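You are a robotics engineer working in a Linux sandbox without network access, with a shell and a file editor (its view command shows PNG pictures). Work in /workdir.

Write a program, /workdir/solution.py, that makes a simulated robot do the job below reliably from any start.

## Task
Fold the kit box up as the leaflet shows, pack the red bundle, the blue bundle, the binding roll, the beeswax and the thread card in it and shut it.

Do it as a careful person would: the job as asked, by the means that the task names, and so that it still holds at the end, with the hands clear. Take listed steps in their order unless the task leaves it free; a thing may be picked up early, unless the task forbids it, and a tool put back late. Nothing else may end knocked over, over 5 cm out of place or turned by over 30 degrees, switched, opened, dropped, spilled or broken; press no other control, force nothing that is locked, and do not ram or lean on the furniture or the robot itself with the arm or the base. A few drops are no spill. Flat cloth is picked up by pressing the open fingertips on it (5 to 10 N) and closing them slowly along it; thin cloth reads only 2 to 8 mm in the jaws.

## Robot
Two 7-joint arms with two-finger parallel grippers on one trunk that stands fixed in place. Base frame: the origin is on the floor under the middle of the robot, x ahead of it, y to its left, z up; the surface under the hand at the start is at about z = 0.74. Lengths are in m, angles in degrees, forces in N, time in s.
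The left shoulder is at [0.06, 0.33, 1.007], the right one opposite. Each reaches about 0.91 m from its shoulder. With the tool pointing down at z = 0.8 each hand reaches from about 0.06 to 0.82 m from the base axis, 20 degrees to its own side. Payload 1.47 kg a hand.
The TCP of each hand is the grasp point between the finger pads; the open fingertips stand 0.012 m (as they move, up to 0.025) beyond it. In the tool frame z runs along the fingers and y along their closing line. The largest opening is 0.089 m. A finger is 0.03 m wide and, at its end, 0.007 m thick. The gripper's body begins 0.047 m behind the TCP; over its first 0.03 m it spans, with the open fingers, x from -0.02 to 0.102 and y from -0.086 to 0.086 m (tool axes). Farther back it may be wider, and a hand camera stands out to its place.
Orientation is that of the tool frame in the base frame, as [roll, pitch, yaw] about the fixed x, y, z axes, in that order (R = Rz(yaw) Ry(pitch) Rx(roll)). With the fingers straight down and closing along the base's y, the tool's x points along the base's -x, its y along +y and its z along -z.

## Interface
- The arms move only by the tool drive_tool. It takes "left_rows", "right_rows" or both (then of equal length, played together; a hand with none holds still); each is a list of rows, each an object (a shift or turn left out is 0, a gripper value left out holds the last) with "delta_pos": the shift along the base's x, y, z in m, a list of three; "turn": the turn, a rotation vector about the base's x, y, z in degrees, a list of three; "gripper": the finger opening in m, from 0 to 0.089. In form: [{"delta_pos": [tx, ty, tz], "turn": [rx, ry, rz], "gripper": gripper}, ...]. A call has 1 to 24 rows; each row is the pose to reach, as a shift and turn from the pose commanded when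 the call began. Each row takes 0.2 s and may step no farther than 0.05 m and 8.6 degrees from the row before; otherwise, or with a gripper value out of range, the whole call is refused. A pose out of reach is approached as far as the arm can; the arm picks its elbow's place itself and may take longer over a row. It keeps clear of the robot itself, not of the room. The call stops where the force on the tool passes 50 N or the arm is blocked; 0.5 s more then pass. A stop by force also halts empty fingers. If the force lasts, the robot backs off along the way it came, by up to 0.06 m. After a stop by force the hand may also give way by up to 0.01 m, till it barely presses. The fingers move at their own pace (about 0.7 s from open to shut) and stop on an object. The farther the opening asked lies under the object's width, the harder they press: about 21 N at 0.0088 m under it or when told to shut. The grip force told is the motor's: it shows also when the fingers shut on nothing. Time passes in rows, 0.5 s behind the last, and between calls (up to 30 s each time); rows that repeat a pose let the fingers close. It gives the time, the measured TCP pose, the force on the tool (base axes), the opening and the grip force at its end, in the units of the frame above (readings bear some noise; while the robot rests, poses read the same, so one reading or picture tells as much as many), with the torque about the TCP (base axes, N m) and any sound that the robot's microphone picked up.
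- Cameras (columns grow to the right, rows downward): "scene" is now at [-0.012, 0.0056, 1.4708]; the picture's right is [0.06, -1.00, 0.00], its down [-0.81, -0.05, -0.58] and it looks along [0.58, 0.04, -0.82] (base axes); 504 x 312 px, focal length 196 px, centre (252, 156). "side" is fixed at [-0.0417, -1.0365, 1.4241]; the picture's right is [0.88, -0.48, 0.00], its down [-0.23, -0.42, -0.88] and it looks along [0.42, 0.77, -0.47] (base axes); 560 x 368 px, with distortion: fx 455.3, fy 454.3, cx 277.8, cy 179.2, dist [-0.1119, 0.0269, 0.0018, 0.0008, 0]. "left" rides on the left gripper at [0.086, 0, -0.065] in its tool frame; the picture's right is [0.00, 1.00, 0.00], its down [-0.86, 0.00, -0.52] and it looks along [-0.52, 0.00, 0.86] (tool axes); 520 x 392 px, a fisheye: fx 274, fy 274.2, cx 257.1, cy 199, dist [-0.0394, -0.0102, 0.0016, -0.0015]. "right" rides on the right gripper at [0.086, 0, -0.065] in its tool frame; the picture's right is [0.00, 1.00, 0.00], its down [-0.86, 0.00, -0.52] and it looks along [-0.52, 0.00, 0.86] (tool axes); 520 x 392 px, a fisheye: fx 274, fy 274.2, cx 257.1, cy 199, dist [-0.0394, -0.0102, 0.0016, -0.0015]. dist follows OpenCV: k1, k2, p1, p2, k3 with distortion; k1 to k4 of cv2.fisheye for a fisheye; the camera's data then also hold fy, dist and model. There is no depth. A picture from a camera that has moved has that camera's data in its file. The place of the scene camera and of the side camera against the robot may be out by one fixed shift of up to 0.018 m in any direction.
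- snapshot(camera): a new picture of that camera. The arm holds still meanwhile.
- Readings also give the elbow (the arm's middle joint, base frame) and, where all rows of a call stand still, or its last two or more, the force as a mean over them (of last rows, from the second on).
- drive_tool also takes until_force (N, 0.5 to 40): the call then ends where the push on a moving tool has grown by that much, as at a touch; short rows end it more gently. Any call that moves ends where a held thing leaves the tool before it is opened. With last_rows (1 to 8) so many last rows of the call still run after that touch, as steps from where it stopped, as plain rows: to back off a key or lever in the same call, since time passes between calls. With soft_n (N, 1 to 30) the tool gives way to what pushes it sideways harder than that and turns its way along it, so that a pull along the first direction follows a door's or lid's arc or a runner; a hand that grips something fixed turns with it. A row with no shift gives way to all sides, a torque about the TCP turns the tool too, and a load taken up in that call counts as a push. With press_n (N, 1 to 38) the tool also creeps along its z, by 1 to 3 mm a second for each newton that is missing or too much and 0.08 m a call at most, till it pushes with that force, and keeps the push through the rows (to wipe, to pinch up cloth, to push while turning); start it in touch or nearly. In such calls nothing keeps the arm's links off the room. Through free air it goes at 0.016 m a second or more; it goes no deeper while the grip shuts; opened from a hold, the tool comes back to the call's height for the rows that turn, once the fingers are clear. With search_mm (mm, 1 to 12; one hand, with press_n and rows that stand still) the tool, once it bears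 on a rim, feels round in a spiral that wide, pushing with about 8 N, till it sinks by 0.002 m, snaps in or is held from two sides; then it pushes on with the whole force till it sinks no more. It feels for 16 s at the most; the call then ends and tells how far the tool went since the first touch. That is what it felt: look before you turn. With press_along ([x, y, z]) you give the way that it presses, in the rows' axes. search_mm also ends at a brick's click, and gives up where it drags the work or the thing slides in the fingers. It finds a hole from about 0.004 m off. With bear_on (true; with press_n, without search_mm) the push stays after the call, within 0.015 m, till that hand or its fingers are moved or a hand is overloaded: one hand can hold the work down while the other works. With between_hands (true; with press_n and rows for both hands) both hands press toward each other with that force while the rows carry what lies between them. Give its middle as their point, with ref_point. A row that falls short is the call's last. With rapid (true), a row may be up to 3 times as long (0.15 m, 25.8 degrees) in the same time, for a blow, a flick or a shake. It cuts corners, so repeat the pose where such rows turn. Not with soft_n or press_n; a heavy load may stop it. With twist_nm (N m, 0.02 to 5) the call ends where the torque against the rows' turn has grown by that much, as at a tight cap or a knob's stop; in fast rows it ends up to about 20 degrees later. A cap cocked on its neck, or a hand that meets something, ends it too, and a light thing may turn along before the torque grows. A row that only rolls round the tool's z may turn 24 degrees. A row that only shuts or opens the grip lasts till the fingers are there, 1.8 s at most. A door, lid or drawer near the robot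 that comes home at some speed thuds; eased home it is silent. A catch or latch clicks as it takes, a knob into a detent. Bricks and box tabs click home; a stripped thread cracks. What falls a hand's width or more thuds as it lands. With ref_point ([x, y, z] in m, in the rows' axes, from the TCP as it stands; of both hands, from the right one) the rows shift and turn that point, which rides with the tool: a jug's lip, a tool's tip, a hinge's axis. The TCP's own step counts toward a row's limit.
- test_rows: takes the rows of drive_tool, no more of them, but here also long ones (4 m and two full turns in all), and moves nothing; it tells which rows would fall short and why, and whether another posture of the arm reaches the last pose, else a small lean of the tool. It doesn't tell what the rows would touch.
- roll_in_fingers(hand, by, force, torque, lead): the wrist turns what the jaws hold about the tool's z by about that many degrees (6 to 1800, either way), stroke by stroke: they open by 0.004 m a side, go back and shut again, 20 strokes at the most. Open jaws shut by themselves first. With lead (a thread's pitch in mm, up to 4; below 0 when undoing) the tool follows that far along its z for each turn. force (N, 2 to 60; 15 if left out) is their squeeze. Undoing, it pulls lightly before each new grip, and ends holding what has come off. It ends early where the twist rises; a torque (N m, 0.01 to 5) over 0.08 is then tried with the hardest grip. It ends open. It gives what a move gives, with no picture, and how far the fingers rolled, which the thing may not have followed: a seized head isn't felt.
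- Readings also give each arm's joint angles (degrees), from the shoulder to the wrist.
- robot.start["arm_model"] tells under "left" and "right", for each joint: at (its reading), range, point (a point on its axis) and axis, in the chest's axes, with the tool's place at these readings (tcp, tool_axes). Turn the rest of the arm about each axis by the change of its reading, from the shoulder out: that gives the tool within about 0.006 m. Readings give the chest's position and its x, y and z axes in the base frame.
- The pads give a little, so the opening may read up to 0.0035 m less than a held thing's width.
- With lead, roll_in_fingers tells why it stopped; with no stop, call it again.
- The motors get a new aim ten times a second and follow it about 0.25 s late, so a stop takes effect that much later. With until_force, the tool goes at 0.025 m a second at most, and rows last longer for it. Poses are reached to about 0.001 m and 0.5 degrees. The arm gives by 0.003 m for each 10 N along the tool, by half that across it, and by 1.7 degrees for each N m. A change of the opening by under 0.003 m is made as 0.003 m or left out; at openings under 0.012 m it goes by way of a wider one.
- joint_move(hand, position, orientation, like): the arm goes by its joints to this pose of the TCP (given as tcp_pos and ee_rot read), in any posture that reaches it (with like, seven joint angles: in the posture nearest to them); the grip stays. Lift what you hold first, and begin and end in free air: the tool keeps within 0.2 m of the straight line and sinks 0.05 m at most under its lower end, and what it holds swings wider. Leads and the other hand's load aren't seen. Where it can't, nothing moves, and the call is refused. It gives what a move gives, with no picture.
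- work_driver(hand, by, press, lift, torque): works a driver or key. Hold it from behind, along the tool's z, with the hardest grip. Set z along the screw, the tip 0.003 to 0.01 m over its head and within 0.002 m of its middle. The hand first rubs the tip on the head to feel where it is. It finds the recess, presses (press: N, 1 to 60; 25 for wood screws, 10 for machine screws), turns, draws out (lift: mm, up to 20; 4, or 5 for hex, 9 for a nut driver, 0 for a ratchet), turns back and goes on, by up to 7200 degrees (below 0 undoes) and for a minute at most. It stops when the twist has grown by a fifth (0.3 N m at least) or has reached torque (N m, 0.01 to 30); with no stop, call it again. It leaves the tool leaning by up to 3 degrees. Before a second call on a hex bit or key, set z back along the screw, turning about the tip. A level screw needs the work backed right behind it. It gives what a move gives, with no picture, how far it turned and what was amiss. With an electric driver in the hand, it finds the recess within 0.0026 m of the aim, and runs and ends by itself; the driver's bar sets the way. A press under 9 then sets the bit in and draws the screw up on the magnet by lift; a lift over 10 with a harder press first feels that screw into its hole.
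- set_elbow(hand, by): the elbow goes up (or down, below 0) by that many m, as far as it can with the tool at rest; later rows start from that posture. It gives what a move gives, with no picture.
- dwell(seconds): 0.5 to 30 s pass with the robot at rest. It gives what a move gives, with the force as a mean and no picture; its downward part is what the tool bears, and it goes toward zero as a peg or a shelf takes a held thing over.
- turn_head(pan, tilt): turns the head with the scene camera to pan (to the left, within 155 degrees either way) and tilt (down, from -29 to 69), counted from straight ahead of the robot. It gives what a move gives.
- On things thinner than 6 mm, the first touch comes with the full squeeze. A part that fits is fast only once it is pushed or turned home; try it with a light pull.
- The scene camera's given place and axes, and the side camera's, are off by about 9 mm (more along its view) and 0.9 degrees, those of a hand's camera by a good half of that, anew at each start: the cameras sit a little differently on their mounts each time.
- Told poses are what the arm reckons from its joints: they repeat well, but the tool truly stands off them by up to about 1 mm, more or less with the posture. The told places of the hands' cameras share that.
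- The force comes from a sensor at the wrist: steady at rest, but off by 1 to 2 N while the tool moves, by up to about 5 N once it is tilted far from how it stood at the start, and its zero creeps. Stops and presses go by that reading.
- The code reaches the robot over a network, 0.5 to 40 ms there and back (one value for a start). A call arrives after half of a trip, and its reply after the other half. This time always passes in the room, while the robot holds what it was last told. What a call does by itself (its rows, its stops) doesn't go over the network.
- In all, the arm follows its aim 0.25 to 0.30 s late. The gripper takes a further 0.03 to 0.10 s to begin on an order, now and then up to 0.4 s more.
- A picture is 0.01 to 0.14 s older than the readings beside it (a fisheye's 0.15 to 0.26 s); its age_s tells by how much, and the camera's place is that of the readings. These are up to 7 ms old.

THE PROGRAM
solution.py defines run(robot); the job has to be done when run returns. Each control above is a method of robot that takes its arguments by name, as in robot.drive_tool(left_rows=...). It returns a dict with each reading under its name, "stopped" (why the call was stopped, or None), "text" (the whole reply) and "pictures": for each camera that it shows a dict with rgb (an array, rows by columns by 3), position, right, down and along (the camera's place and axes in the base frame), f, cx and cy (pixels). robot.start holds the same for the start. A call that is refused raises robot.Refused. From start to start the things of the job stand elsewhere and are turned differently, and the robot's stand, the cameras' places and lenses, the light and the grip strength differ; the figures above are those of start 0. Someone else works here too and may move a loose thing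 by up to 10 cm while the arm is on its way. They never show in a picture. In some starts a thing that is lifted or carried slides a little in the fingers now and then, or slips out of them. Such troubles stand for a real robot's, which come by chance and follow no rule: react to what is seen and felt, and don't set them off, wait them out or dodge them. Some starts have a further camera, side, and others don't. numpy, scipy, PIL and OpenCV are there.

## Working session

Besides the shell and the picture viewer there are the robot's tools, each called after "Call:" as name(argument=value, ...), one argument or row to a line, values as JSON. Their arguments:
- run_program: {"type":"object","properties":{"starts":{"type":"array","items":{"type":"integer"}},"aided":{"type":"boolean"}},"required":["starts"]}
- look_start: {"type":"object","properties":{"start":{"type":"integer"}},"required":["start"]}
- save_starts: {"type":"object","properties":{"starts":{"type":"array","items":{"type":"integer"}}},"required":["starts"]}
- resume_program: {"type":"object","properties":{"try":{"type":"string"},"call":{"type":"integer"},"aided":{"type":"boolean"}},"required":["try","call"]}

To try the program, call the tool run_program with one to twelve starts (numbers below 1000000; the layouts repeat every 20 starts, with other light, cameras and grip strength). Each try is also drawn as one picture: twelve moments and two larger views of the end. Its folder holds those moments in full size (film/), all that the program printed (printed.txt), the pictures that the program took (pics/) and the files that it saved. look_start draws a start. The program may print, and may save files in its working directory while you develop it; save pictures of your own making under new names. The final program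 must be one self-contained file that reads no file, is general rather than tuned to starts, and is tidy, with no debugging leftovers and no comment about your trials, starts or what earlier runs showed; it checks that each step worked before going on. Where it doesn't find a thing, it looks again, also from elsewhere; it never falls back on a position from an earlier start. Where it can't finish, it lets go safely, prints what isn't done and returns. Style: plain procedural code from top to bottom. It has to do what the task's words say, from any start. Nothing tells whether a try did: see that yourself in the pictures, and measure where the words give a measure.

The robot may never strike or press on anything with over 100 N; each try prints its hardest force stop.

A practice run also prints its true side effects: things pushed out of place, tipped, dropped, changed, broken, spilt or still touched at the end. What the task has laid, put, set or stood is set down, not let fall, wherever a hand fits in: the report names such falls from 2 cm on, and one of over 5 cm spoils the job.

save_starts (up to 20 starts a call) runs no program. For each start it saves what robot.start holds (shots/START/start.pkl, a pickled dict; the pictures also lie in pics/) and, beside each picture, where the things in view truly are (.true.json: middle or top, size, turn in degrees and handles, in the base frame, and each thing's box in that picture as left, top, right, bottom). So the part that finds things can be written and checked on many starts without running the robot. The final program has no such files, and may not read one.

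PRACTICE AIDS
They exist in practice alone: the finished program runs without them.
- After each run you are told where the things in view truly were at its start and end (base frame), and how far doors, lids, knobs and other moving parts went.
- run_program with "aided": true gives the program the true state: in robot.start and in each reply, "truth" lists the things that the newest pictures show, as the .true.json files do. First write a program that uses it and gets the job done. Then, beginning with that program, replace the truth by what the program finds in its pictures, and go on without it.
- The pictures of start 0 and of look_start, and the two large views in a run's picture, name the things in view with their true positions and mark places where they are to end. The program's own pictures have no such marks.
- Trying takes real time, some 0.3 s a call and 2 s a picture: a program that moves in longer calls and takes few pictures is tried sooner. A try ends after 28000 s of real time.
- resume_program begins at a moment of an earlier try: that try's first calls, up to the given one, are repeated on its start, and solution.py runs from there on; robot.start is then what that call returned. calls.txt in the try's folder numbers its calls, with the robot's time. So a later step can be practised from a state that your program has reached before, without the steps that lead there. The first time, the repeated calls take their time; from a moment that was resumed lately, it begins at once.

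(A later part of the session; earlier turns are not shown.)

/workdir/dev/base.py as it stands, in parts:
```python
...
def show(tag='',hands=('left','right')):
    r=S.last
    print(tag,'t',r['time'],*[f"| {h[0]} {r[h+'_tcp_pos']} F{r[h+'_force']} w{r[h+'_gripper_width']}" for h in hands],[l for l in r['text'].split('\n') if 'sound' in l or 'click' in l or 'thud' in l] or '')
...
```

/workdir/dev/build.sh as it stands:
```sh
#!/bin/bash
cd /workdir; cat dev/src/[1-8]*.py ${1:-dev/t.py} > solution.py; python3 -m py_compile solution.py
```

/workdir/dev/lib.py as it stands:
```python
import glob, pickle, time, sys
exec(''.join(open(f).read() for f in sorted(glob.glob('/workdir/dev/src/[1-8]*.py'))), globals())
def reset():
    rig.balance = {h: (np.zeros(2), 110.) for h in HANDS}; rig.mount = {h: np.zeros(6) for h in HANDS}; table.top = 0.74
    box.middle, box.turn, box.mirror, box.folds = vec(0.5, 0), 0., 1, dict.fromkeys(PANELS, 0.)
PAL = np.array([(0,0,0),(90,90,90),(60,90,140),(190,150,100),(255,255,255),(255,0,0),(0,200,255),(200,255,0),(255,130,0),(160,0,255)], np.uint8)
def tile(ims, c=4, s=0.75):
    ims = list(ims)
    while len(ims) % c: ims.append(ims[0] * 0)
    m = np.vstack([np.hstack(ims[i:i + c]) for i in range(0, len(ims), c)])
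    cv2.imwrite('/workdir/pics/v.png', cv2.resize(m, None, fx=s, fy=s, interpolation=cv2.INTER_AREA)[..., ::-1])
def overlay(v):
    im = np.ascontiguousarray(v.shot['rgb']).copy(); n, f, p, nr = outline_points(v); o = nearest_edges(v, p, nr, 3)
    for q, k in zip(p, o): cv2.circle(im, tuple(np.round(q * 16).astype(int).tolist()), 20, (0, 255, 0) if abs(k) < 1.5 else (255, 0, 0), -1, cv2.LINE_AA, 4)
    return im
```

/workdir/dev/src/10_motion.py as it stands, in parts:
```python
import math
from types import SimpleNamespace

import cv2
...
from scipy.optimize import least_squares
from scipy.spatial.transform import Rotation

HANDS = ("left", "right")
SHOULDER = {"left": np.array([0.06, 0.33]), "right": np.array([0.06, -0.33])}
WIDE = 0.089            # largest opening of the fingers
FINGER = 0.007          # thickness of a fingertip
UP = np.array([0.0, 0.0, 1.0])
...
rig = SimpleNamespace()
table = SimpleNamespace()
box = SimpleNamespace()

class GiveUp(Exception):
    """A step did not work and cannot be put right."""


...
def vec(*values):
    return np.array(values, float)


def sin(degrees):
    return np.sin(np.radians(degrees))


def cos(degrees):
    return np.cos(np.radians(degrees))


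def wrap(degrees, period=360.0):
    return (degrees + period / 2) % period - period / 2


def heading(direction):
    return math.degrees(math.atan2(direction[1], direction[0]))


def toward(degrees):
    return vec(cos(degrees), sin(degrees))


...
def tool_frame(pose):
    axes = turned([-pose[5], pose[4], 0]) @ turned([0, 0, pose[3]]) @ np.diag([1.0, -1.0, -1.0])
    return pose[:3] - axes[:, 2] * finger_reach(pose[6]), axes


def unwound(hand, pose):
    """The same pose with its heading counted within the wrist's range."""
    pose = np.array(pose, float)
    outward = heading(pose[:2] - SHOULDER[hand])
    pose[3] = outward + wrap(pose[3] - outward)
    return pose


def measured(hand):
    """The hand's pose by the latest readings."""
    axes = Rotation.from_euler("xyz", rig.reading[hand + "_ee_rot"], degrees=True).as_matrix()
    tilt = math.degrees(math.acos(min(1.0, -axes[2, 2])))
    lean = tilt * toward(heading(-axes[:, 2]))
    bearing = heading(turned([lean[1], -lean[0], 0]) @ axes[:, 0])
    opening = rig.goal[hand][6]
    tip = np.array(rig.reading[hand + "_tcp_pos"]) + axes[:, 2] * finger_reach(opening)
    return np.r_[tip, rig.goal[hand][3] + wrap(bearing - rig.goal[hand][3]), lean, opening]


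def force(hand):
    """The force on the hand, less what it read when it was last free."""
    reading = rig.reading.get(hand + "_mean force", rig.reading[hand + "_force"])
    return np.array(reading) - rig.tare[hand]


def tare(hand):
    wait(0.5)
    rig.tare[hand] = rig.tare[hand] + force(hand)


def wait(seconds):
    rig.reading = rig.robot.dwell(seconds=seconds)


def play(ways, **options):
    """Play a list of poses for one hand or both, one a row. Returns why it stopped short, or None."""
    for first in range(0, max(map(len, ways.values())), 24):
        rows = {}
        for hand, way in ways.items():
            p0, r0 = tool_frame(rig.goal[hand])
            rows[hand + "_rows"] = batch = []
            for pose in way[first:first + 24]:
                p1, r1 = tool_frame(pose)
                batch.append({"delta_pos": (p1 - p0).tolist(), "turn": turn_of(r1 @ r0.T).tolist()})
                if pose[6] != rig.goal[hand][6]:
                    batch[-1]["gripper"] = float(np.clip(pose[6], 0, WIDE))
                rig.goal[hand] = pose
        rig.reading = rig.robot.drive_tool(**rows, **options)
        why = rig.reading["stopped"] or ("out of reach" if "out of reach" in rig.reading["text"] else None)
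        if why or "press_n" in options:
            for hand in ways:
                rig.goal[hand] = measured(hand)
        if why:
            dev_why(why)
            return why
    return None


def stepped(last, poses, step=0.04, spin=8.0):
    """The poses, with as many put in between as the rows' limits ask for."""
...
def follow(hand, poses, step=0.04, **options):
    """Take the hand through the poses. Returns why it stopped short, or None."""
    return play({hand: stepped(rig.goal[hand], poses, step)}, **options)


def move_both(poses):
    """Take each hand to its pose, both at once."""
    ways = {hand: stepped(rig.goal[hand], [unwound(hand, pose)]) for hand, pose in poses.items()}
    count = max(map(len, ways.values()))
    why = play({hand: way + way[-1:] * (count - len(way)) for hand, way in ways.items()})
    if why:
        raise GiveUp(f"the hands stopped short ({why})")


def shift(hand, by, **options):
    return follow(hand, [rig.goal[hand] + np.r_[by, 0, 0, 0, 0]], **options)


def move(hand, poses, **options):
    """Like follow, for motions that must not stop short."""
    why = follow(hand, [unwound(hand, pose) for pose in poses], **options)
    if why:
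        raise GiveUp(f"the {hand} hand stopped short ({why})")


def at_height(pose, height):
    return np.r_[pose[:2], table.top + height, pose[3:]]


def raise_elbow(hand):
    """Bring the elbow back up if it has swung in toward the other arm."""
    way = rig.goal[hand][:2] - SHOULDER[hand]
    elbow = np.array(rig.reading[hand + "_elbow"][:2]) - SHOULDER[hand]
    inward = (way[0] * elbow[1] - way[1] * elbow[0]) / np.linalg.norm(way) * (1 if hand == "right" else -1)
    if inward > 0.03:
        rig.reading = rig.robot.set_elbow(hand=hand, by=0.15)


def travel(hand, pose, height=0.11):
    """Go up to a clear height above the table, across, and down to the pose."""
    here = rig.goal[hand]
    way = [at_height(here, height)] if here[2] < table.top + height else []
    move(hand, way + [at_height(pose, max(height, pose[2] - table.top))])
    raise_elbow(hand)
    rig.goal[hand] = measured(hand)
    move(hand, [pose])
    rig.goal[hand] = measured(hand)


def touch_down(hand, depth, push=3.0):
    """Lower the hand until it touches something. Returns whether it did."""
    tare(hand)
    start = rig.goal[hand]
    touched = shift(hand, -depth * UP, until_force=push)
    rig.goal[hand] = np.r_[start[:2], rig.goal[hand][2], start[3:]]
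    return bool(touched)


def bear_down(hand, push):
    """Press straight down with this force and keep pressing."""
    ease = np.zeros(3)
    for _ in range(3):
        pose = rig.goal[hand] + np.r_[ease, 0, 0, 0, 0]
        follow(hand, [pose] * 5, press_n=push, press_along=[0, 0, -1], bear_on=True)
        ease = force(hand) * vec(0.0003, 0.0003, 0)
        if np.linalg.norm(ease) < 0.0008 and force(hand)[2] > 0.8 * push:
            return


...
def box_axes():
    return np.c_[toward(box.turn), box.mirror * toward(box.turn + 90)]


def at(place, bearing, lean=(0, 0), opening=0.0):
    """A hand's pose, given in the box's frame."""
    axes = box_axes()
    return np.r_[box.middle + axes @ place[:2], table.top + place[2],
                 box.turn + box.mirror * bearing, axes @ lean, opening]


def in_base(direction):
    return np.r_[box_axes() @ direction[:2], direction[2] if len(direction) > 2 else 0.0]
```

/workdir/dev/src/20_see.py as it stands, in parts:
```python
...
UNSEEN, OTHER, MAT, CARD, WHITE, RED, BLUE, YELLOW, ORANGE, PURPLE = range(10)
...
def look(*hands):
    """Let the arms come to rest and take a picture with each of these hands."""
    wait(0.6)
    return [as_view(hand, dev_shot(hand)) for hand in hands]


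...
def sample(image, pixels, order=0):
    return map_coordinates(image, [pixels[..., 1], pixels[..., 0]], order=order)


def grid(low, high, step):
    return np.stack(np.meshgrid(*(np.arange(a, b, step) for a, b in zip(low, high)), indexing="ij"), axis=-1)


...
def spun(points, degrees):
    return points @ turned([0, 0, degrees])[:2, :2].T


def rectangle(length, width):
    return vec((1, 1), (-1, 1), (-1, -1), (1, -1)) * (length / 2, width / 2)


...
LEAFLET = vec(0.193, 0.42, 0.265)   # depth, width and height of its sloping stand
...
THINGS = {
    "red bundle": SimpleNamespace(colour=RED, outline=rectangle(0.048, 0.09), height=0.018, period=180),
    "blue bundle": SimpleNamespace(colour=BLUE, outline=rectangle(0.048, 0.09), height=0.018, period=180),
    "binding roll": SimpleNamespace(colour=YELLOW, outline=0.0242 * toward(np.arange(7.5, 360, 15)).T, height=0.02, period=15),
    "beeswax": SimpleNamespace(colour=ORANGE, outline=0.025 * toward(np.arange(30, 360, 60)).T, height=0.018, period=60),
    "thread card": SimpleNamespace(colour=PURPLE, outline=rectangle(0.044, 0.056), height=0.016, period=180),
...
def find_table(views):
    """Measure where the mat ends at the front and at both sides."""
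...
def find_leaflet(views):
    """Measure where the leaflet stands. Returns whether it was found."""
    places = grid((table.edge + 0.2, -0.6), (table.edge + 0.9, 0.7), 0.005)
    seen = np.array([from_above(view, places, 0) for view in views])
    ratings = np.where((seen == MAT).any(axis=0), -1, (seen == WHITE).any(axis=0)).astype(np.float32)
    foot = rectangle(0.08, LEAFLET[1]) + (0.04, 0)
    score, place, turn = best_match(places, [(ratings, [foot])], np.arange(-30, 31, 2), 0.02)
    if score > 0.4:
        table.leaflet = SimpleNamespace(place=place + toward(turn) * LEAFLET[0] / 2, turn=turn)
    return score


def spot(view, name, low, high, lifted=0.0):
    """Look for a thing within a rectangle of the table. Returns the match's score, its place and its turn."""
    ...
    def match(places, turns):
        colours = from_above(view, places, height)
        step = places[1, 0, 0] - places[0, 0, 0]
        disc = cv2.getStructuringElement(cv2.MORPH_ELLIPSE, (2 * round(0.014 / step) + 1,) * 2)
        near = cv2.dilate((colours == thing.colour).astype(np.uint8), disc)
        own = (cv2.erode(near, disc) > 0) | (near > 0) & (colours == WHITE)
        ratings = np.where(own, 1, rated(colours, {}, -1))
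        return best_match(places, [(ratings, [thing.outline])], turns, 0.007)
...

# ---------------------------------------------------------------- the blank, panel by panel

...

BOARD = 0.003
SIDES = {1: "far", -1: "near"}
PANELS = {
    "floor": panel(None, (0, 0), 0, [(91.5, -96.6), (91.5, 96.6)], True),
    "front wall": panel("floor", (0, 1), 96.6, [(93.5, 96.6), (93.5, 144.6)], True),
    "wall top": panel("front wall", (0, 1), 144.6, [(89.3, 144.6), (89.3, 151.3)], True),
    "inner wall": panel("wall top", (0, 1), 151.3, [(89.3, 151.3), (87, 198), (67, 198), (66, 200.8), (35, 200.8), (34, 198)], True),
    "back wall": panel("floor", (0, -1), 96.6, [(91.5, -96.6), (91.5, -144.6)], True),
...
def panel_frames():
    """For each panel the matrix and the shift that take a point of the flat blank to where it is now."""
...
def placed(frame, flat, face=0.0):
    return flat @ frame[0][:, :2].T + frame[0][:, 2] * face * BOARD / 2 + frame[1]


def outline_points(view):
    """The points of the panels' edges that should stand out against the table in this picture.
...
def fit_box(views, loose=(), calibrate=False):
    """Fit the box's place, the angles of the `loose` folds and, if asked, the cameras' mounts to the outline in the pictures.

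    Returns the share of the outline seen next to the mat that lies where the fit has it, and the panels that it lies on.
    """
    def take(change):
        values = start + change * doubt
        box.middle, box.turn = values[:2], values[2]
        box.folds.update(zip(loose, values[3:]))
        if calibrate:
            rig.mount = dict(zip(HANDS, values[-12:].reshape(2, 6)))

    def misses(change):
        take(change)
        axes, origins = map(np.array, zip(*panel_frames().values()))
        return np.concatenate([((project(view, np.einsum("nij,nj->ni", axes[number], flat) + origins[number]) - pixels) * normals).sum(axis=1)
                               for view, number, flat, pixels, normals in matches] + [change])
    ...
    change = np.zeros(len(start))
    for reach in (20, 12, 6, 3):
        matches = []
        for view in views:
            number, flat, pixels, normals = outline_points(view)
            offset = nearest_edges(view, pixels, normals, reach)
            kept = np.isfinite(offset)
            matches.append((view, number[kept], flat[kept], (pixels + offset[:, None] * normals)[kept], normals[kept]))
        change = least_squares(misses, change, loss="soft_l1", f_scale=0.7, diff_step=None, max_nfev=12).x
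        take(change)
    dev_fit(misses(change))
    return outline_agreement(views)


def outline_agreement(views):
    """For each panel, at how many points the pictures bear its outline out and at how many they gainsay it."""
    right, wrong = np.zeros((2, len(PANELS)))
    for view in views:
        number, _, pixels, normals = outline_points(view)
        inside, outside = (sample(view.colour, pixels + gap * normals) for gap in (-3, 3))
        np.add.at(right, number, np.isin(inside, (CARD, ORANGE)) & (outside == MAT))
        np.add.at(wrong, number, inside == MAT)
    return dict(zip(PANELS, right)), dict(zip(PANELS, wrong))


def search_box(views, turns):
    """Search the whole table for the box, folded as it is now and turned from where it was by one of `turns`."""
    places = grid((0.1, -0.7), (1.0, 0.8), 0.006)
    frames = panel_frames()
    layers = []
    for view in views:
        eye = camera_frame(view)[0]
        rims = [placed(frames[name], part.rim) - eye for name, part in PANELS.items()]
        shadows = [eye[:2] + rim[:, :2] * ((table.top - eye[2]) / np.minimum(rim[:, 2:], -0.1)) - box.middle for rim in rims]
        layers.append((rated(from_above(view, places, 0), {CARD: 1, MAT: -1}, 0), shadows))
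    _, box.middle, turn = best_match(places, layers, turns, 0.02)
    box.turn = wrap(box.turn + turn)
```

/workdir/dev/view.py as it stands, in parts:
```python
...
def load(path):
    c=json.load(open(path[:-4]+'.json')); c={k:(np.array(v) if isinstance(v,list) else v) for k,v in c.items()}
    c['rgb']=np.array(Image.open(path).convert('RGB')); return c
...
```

View /workdir/pics/v.png

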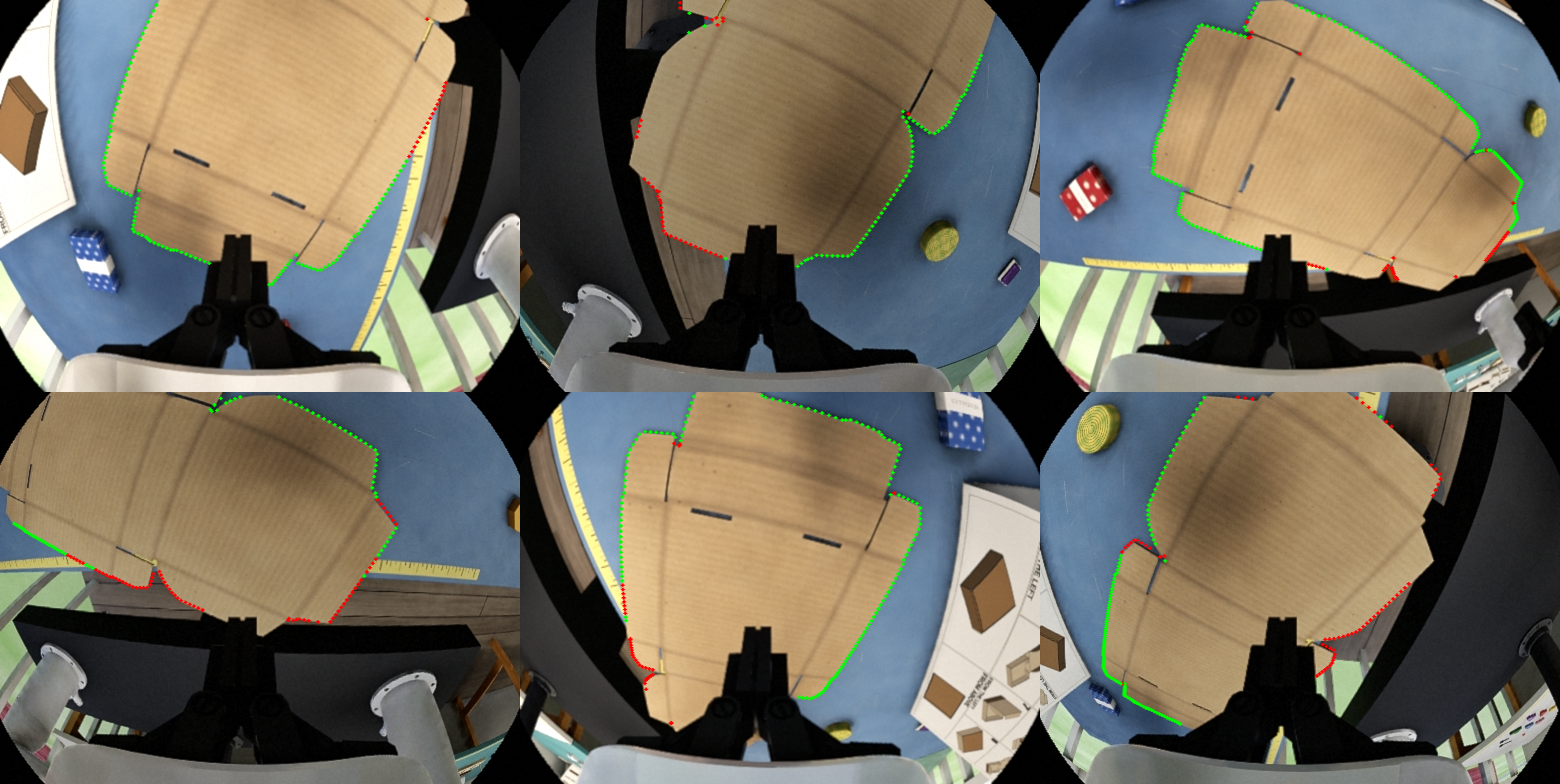

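```bash
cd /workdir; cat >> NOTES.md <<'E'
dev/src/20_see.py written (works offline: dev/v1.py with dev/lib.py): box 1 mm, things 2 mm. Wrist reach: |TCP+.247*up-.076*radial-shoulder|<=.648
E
python3 - <<'E'
s=open('dev/src/10_motion.py').read()
a=s.index('def move_both'); b=s.index('def shift')
s=s[:a]+'''def move_both(*stations):
    """Take both hands at once through these stations, each a pose for each hand."""
    ways = {hand: [] for hand in HANDS}
    for station in stations:
        for hand, way in ways.items():
            way += stepped((way or [rig.goal[hand]])[-1], [within_reach(hand, station[hand])])
        count = max(map(len, ways.values()))
        for way in ways.values():
            way += way[-1:] * (count - len(way))
    why = play(ways)
    if why:
        raise Setback(f"the hands stopped short ({why})")


'''+s[b:]
s=s.replace('''class GiveUp(Exception):
    """A step did not work and cannot be put right."""''','''class Setback(Exception):
    """A step did not turn out as it should."""''').replace('GiveUp','Setback')
s=s.replace('''def measured(hand):''','''def spare_reach(hand, pose):
    """How much farther the arm could stretch from this pose."""
    tcp, axes = tool_frame(pose)
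    wrist = tcp - 0.247 * axes[:, 2] - np.r_[SHOULDER[hand], SHOULDER_HEIGHT]
    along = wrist @ axes[:, 2]
    return 0.638 - math.hypot(np.linalg.norm(wrist - along * axes[:, 2]) - 0.076, along)


def within_reach(hand, pose):
    """The same pose, leaning toward the shoulder as far as the arm's length asks for."""
    pose = unwound(hand, pose)
    for _ in range(40):
        if spare_reach(hand, pose) >= 0:
            break
        pose[4:6] += toward(heading(SHOULDER[hand] - pose[:2]))
    return pose


def measured(hand):''')
s=s.replace('''WIDE = 0.089 ''','''SHOULDER_HEIGHT = 1.007
OUTWARD = {"left": 1, "right": -1}
WIDE = 0.089 ''')
s=s.replace("[unwound(hand, pose) for pose in poses], **options)\n    if why:","[within_reach(hand, pose) for pose in poses], **options)\n    if why:")
a=s.index('def travel'); b=s.index('def touch_down')
s=s[:a]+'''def other(hand):
    return HANDS[hand == "left"]


def raised(pose, height):
    return at_height(pose, max(height, pose[2] - table.top))


def moved(pose, by):
    return pose + np.r_[by, np.zeros(7 - len(by))]


def opened(pose, opening):
    return np.r_[pose[:6], opening]


def lift(hand, height):
    """Raise the hand straight up; the card may cling to the fingers at first."""
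    goal = within_reach(hand, raised(rig.goal[hand], height))
    if rig.goal[hand][2] < goal[2] - 0.002 and follow(hand, [goal]):
        move(hand, [goal])


def bring_both(poses):
    """Take both hands to these poses, keeping them high and well apart on the way."""
    for hand in HANDS:
        lift(hand, box.headroom)
    move_both(*({hand: moved(raised(station[hand], box.headroom), (0, 0.12 * OUTWARD[hand])) for hand in HANDS}
                for station in (rig.goal, poses)))
    for hand in HANDS:
        raise_elbow(hand)
    move_both({hand: raised(poses[hand], box.headroom) for hand in HANDS}, poses)


'''+s[b:]
s=s.replace('''        rig.reading = rig.robot.set_elbow(hand=hand, by=0.15)
''','''        rig.reading = rig.robot.set_elbow(hand=hand, by=0.15)
        rig.goal[hand] = measured(hand)
''')
s=s.replace("return follow(hand, [rig.goal[hand] + np.r_[by, 0, 0, 0, 0]], **options)","return follow(hand, [moved(rig.goal[hand], by)], **options)")
s=s.replace("pose = rig.goal[hand] + np.r_[ease, 0, 0, 0, 0]\n        follow(hand, [pose] * 5,","follow(hand, [moved(rig.goal[hand], ease)] * 5,")
s=s.replace("        rig.reading = rig.robot.drive_tool(**rows, **options)\n","        rig.reading = rig.robot.drive_tool(**rows, **options)\n        rig.clicks += rig.reading[\"text\"].count(\"click\")\n")
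open('dev/src/10_motion.py','w').write(s)

s=open('dev/src/20_see.py').read()
s=s.replace('''    """Measure where the leaflet stands. Returns whether it was found."""''','''    """Measure where the leaflet stands, by the line on which it meets the mat."""''')
s=s.replace('''    if score > 0.4:
        table.leaflet = SimpleNamespace(place=place + toward(turn) * LEAFLET[0] / 2, turn=turn)
    return score
''','''    if score > 0.35:
        table.leaflet = SimpleNamespace(place=place + toward(turn) * LEAFLET[0] / 2, turn=turn)
''')
s=s.replace('''# ---------------------------------------------------------------- the blank, panel''','''def find_thing(views, name, low, high, sure=1.35):
    """Note where a thing lies, if one of the pictures shows it within this rectangle. Returns whether one does."""
    low, high = np.maximum(low, (table.edge, table.right)), np.minimum(high, (1.05, table.left))
    score, place, turn = max((spot(view, name, low, high) for view in views), key=lambda match: match[0])
    dev_spot(name, score, place, turn, sure)
    if score > sure:
        THINGS[name].place, THINGS[name].turn = place, turn
    return score > sure


# ---------------------------------------------------------------- the blank, panel''')
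s=s.replace('''    Returns the share of the outline seen next to the mat that lies where the fit has it, and the panels that it lies on.
''','''    Returns whether the pictures bear the result out.
''').replace(", diff_step=None","")
s=s.replace('''    dev_fit(misses(change))
    return outline_agreement(views)
''','''    right, wrong = outline_agreement(views)
    dev_fit(misses(change), right, wrong, loose)
    if right >= 20 and wrong <= 0.12 * right:
        return True
    take(0.0)
    return False
''')
a=s.index('def outline_agreement'); b=s.index('def search_box')
s=s[:a]+'''def outline_agreement(views):
    """At how many points the pictures bear the box's outline out, and at how many they show the mat within it."""
    right = wrong = 0
    for view in views:
        _, _, pixels, normals = outline_points(view)
        inside, outside = (sample(view.colour, pixels + gap * normals) for gap in (-3, 3))
        right += np.sum(np.isin(inside, (CARD, ORANGE)) & (outside == MAT))
        wrong += np.sum(inside == MAT)
    return right, wrong


def guess_fold(views, name, angles):
    """Take that one of the angles for a fold with which the outline agrees best."""
    def agreement(angle):
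        box.folds[name] = angle
        return np.subtract(*outline_agreement(views))
    box.folds[name] = float(max(angles, key=agreement))


'''+s[b:]
s=s.replace('''BOARD = 0.003
SIDES''','''BOARD = 0.003           # thickness of the card
SIDES''')
open('dev/src/20_see.py','w').write(s)
E
cat > dev/src/25_things.py <<'E'


# ---------------------------------------------------------------- room for the hands
GRIP_HEIGHT = 0.005     # of the fingertips over the underside of a thing that they hold
LOOK_HEIGHT = 0.13


def gap_to_rectangle(points, place, turn, size):
    """How far points lie outside a rectangle, seen from above; negative within it."""
    over = abs(spun(points[..., :2] - place, -turn)) - np.array(size) / 2
    return np.linalg.norm(np.maximum(over, 0), axis=-1) + np.minimum(over.max(axis=-1), 0)


def hand_points(pose):
    """Points on the surface of the hand: first the fingertips, then its body and camera."""
    half = pose[6] / 2 + 0.01
    tips = [(x, side * y, 0) for x in (-0.015, 0, 0.015) for y in (half - 0.01, half) for side in (-1, 1)]
    body = [(x, side * min(half + 0.04, 0.086), -up) for x in (-0.03, 0.03) for side in (-1, 1) for up in (0.06, 0.1, 0.15, 0.2)]
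    body += [(x, y, -up) for x in (-0.06, 0.07, 0.11) for y in (-0.03, 0.03) for up in (0.08, 0.12, 0.16, 0.2)]
    axes = tool_frame(pose)[1]
    return pose[:3] + vec(*tips) @ axes.T, pose[:3] + vec(*body) @ axes.T


def gap_to_leaflet(points):
    if table.leaflet is None:
        return np.ones(points.shape[:-1])
    depth = (points[..., :2] - table.leaflet.place) @ toward(table.leaflet.turn) + LEAFLET[0] / 2
    over_slope = ((points[..., 2] - table.top) * LEAFLET[0] - depth * LEAFLET[2]) / math.hypot(LEAFLET[0], LEAFLET[2])
    return np.maximum(gap_to_rectangle(points, table.leaflet.place, table.leaflet.turn, LEAFLET[:2]), over_slope)


def gap_to_things(points, but):
    """How far points lie from all loose things but one, seen from above."""
    gaps = [np.ones(points.shape[:-1])]
    for name, thing in THINGS.items():
        if name != but and thing.place is not None:
            rim = spun(thing.outline, thing.turn)
            normals = (rim + np.roll(rim, 1, axis=0)) / np.linalg.norm(rim + np.roll(rim, 1, axis=0), axis=1, keepdims=True)
            gaps.append(((points[..., None, :2] - thing.place - rim) * normals).sum(axis=-1).max(axis=-1))
    return np.min(gaps, axis=0)


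def gap_to_box(points):
    """How far points lie from the panels that stand up from the table."""
    frames = panel_frames()
    card = np.concatenate([placed(frames[name], part.points * share + part.points.mean(axis=0) * (1 - share))
                           for name, part in PANELS.items() for share in (1, 0.6)])
    card = card[card[:, 2] > table.top + 0.008]
    return cdist(points, np.r_[card, [(0, 0, 0)]]).min(axis=1) - BOARD / 2


def room_for(pose, name):
    """The least clearance that the hand would have in this pose, at the thing of this name."""
    tips, body = hand_points(pose)
    whole = np.r_[tips, tips + 0.04 * -tool_frame(pose)[1][:, 2], body]
    return min(gap_to_things(tips, name).min(), gap_to_leaflet(whole).min() - 0.01, gap_to_box(whole).min(),
               body[:, 2].min() - table.top - 0.022)


def gap_to_work(points):
    """How far points lie from the room that the box and the folding need, on the way to the box's place and there."""
    target = work_place()
    places = np.linspace(np.r_[box.middle, box.turn], np.r_[target, 0], 8)
    return np.min([gap_to_rectangle(points, place[:2] - 0.083 * box.mirror * toward(place[2] + 90), place[2],
                                    vec(0.28, 0.567) + 2 * (0.04 if place[2] == 0 else 0.012)) for place in places], axis=0)


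def work_place():
    """Where to fold the box: square to the table's edge, between that and the leaflet."""
    y = 0.085 * box.mirror
    x = max(0.47, table.edge + 0.162)
    far_side = vec(*[(0.165, y + box.mirror * v, table.top) for v in (0.16, 0, -0.3)])
    while x > table.edge + 0.156 and gap_to_leaflet(far_side + (x, 0, 0)).min() < 0.012:
        x -= 0.002
    return vec(x, y)


def travel(hand, pose, height=None):
    """Go up, across and down to the pose, round the leaflet if that is in the way."""
    height = height or box.headroom
    lift(hand, height)
    here, there = rig.goal[hand], within_reach(hand, raised(pose, height))
    way = [there]
    if min(gap_to_leaflet(np.concatenate(hand_points(p))).min() for p in np.linspace(here, there, 12)[1:-1]) < 0.03:
        way = [np.r_[min(p[0], table.edge + 0.2), p[1:]] for p in (here, there)] + way
    move(hand, way)
    raise_elbow(hand)
    move(hand, [pose])


def retire(hand):
    """Take the hand out of the other one's way."""
    if OUTWARD[hand] * rig.goal[hand][1] < 0.44 or rig.goal[hand][0] > 0.5:
        travel(hand, vec(0.4, 0.46 * OUTWARD[hand], table.top + 0.25, 0, 0, 0, 0), max(box.headroom, 0.15))


# ---------------------------------------------------------------- handling the loose things

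def width_of(thing):
    return 2 * thing.outline[:, 0].max()


def in_box(place):
    """A place on the table, in the box's frame."""
    return (place - box.middle) @ box_axes()


def floor_under(place):
    return BOARD * (abs(in_base_frame_gap(place)) < 0.09).all()


def best_grip(name):
    """The hand and its pose that take the thing by its sides with the most room, upright if possible; or None."""
    thing = THINGS[name]
    options = []
    for hand in HANDS:
        outward = heading(thing.place - SHOULDER[hand])
        for bearing in outward + wrap(thing.turn + 90 + np.arange(0, 360, thing.period) - outward):
            for pitch, roll, spare in product((0, -10, 10, -20, 20, -30, 30), (0, -7, 7), (0.02, 0.008)):
                opening = width_of(thing) + spare
                height = GRIP_HEIGHT + 0.012 * abs(sin(pitch)) + 0.02 * abs(sin(roll))
                pose = np.r_[thing.place, table.top + height, bearing, spun(vec(pitch, roll), bearing), opening]
                cost = (abs(pitch) + abs(roll)) / 2000 + 0.004 * (spare < 0.01) + abs(bearing - outward) / 60000
                cost += abs(bearing - rig.goal[hand][3]) / 90000 + 0.03 * np.linalg.norm(thing.place - SHOULDER[hand])
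                if abs(bearing - outward) < 118 and spare_reach(hand, pose) > 0:
                    options.append((cost, hand, pose, pitch))
    best = -np.inf, None
    for cost, hand, pose, pitch in sorted(options, key=lambda option: option[0]):
        if 0.01 - cost < best[0]:
            break
        room = room_for(pose, name)
        if room > 0.001 and min(room, 0.01) - cost > best[0]:
            best = min(room, 0.01) - cost, (hand, pose, pitch)
    return best[1]


def look_closely(hand, pose, name):
    """Look at a thing from above this pose. Returns whether it still lies where it was thought to."""
    retire(other(hand))
    travel(hand, at_height(pose, LOOK_HEIGHT))
    before = THINGS[name].place
    if not find_thing(look(hand), name, before - 0.16, before + 0.16):
        THINGS[name].place = None
        raise Setback(f"the {name} is not where it was")
    return np.linalg.norm(THINGS[name].place - before) < 0.015


def slide_thing(name, goal):
    """Draw a thing toward a place by pressing the shut fingertips on its top."""
    thing = THINGS[name]
    hand = min(HANDS, key=lambda h: np.linalg.norm(thing.place - SHOULDER[h]))
    outward = heading(thing.place - SHOULDER[hand])

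    def pressing():
        poses = [within_reach(hand, np.r_[thing.place, table.top + thing.height + 0.012, outward + turn, lean, 0])
                 for turn in (0, -50, 50, -100, 100) for lean in ((0, 0), (-15, 0), (0, -15), (0, 15))]
        return max(poses, key=lambda pose: round(min(room_for(pose, name), 0.02), 3))
    look_closely(hand, pressing(), name)
    pose = pressing()
    move(hand, [at_height(pose, 0.07), pose])
    if not touch_down(hand, 0.02, 2.5):
        raise Setback(f"the fingers missed the {name}")
    follow(hand, [moved(rig.goal[hand], goal - thing.place)], 0.006, press_n=5, press_along=[0, 0, -1])
    dev_log("slid", hand)
    thing.place = goal
    lift(hand, LOOK_HEIGHT)
    if not find_thing(look(hand), name, goal - 0.16, goal + 0.16):
        thing.place = None
        raise Setback(f"the {name} is lost from sight")


def holds(hand, name):
    return rig.reading[hand + "_gripper_width"] > width_of(THINGS[name]) - 0.0065


def pick_up(name):
    """Take a thing by its sides. Returns the hand and how far that leans along the fingers' width."""
    thing = THINGS[name]
    for _ in range(8):
        grip = best_grip(name)
        if grip is None:
            slide_thing(name, thing.place + 0.07 * freest_way(name))
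        elif look_closely(grip[0], grip[1], name):
            first, grip = grip, best_grip(name)
            if grip and grip[0] == first[0]:
                break
    else:
        raise Setback(f"there is no way to grip the {name}")
    hand, pose, pitch = grip
    move(hand, [at_height(pose, LOOK_HEIGHT), moved(pose, 0.024 * UP)])
    if touch_down(hand, 0.024, 4.0) and rig.goal[hand][2] > pose[2] + 0.004:
        raise Setback(f"the fingers met something beside the {name}")
    move(hand, [opened(rig.goal[hand], width_of(thing) - 0.01)] * 5)
    dev_log("gripped", hand)
    if not holds(hand, name):
        raise Setback(f"the fingers missed the {name}")
    rig.holding = hand, name
    return hand, pitch


def freest_way(name):
    """The direction in which a thing can be drawn nearer with the most room."""
    thing = THINGS[name]
    shoulder = min(SHOULDER.values(), key=lambda place: np.linalg.norm(thing.place - place))

    def merit(way):
        path = np.c_[thing.place + np.outer((0.03, 0.07), way), [table.top] * 2]
        room = np.minimum.reduce([gap_to_things(path, name), gap_to_leaflet(path), gap_to_box(path), path[:, 0] - table.edge,
                                  path[:, 1] - table.right, table.left - path[:, 1]])
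        return np.minimum(room, 0.1).sum() + 0.04 * way @ toward(heading(shoulder - thing.place))
    return max(toward(np.arange(0, 360, 15)).T, key=merit)


def set_down(hand, name, pose):
    """Lower what the hand holds from above this pose until it rests, and let go."""
    move(hand, [at_height(pose, rig.goal[hand][2] - table.top), moved(pose, 0.028 * UP)])
    if not holds(hand, name):
        raise Setback(f"the {name} slipped out of the fingers")
    touch_down(hand, 0.034, 3.0)
    dev_log("set", hand)
    move(hand, [opened(rig.goal[hand], width_of(THINGS[name]) + 0.005)] * 3)
    rig.holding = None
    THINGS[name].place, THINGS[name].turn = pose[:2], pose[3] - 90
    lift(hand, 0.08)


def set_aside(hand, name, pitch):
    """Put what the hand holds on a free place of the mat, clear of the work and easy to reach."""
    thing = THINGS[name]
    radius = np.linalg.norm(thing.outline, axis=1).max()
    places = grid((table.edge + 0.03 + radius, table.right + 0.02 + radius), (0.8, table.left - 0.02 - radius), 0.01).reshape(-1, 2)
    points = np.c_[places, np.full(len(places), table.top)]
    reach = np.linalg.norm(places - SHOULDER[hand], axis=1)
    room = np.minimum.reduce([gap_to_work(points) - 0.012, gap_to_things(points, name) - 0.035, gap_to_leaflet(points) - 0.09]) - radius
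    place = places[np.argmax(np.minimum.reduce([room, 0.64 - reach, reach - 0.28, 0 * room]) - 0.02 * np.linalg.norm(places - thing.place, axis=1))]
    bearing = heading(place - SHOULDER[hand])
    pose = np.r_[place, table.top + GRIP_HEIGHT + 0.012 * abs(sin(pitch)), bearing, pitch * toward(bearing), rig.goal[hand][6]]
    travel(hand, at_height(pose, LOOK_HEIGHT))
    set_down(hand, name, pose)


def in_the_way(name):
    thing = THINGS[name]
    return not thing.packed and gap_to_work(thing.place + spun(thing.outline, thing.turn)).min() < 0


def clear_work_room():
    for name in THINGS:
        if in_the_way(name):
            hand, pitch = pick_up(name)
            set_aside(hand, name, pitch)
E
cat > dev/src/28_stock.py <<'E'


# ---------------------------------------------------------------- taking stock

def survey(along=0.0, across=0.0):
    """Pictures of the whole table from both hands; the arguments shift the places that they are taken from."""
    views = []
    stations = [{hand: vec(0.5 + along, 0.07 + across + out * side, table.top + 0.26, -90 * side, 0, lean * side, 0)
                 for hand, side in OUTWARD.items()} for out, lean in ((0.45, -8), (0.17, 8))]
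    for hand in HANDS:
        if table.edge is not None:
            travel(hand, stations[0][hand], max(box.headroom, 0.15))
    for station in stations:
        move_both(station)
        views += look(*HANDS)
    return views


def find_things(views):
    """Find all that is not yet packed, looking again from elsewhere for what does not show."""
    missing = [name for name, thing in THINGS.items() if not thing.packed]
    for offset in ((-0.08, 0.08), (0.06, -0.08), (0.0, 0.16), None):
        missing = [name for name in missing if not find_thing(views, name, (0, -1), (2, 1), 1.25)]
        if not missing:
            return
        if offset:
            views = survey(*offset)
    raise Setback("not to be found: " + ", ".join(missing))


def study_blank():
    """Find the flat blank, feel the table's height and learn from the blank how the cameras sit."""
    views = survey()
    find_table(views)
    find_leaflet(views)
    box.mirror, box.turn = 1, 0.0
    search_box(views, np.arange(0, 360, 4))
    if abs(box.turn) > 90:
        box.mirror, box.turn = -1, wrap(box.turn + 180)
    box.front_hand, box.lid_hand = HANDS[::box.mirror]
    if sum(outline_agreement(views)) < 20:
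        raise Setback("the blank is not to be found")
    near = []
    centre, axis = at(vec(0, -0.083, 0), 0)[:2], toward(box.turn + 90)
    for bearing, height in ((-90, 0.13), (80, 0.13), (0, 0.17)):
        move_both({hand: np.r_[centre + 0.16 * side * axis, table.top + height, bearing * side, 0, 4 * side, 0] for hand, side in OUTWARD.items()})
        near += look(*HANDS)
    move(box.front_hand, [at(vec(0, 0.06, 0.02), 0, (0, 4))])
    if not touch_down(box.front_hand, 0.035):
        raise Setback("there is no table under the blank")
    table.top = rig.goal[box.front_hand][2] - BOARD + 0.0006
    lift(box.front_hand, box.headroom)
    if not fit_box(views + near, calibrate=True):
        raise Setback("the pictures of the blank do not agree")
    find_table(views)
    find_leaflet(views)
    find_things(views)


def locate(hands=HANDS, loose=(), angles=None):
    """Fit the box to new pictures; `angles` are tried for the first loose fold. Nothing may lie in the way."""
    views = look(*hands)
    if angles is not None:
        guess_fold(views, loose[0], angles)
    if not fit_box(views, loose):
        raise Setback("the box does not lie as expected")
    return views


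def slide_box():
    """Slide the box to its place with the fingertips of both hands."""
    def poses(height):
        return {hand: at(np.r_[place, height], -90 * own_side(hand), vec(0, 5 * own_side(hand)), 0.06) for hand, place in spots.items()}
    target = work_place()
    for _ in range(5):
        if (abs(target - box.middle) < (0.005, 0.02)).all() and abs(box.turn) < 2.0:
            return
        spots = {box.front_hand: vec(0, 0.06 if box.folds["inner wall"] else 0.16), box.lid_hand: vec(0, -0.26)}
        for place in spots.values():
            while at(np.r_[place, 0], 0)[0] < table.edge + 0.055 and place[0] < 0.06:
                place[0] += 0.01
        bring_both(poses(box.headroom))
        locate()
        move_both(poses(0.009))
        for hand in HANDS:
            tare(hand)
        play({hand: [rig.goal[hand]] * 6 for hand in HANDS}, press_n=10, press_along=[0, 0, -1])
        start = np.r_[box.middle, box.turn]
        change = np.r_[target, 0] - start
        change += 0.4 * np.clip(change, -vec(0.03, 0.03, 8), vec(0.03, 0.03, 8))
        ways = {hand: [] for hand in HANDS}
        count = math.ceil((np.linalg.norm(change[:2]) + 0.005 * abs(change[2])) / 0.006) + 1
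        for place in np.linspace(start, start + change, count + 1)[1:]:
            box.middle, box.turn = place[:2], place[2]
            for hand in HANDS:
                ways[hand].append(within_reach(hand, poses(rig.goal[hand][2] - table.top)[hand]))
        play(ways, press_n=10, press_along=[0, 0, -1])
        play({hand: [at_height(rig.goal[hand], height) for height in (0.02, 0.05)] for hand in HANDS})
        move_both(poses(0.16))
        views = look(*HANDS)
        search_box(views, np.arange(-16, 17, 2))
        if not fit_box(views):
            raise Setback("the box is lost from sight")
    raise Setback("the box does not slide to its place")
E
cat > dev/src/30_fold.py <<'E'


# ---------------------------------------------------------------- folding

def own_side(hand):
    """+1 for the hand on the front wall's side of the box, -1 for the other."""
    return 1 if hand == box.front_hand else -1


def hold(holder, place, lean, push, pusher_pose, loose=()):
    """Bring both hands over their work, look, and pin the card to the table with the holder's fingertips."""
    def pinning(height):
        return at(np.r_[place, height], -90 * own_side(holder), lean)
    bring_both({holder: pinning(0.12), other(holder): at_height(pusher_pose, 0.12)})
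    locate(loose=loose)
    move(holder, [pinning(0.12), pinning(0.009)])
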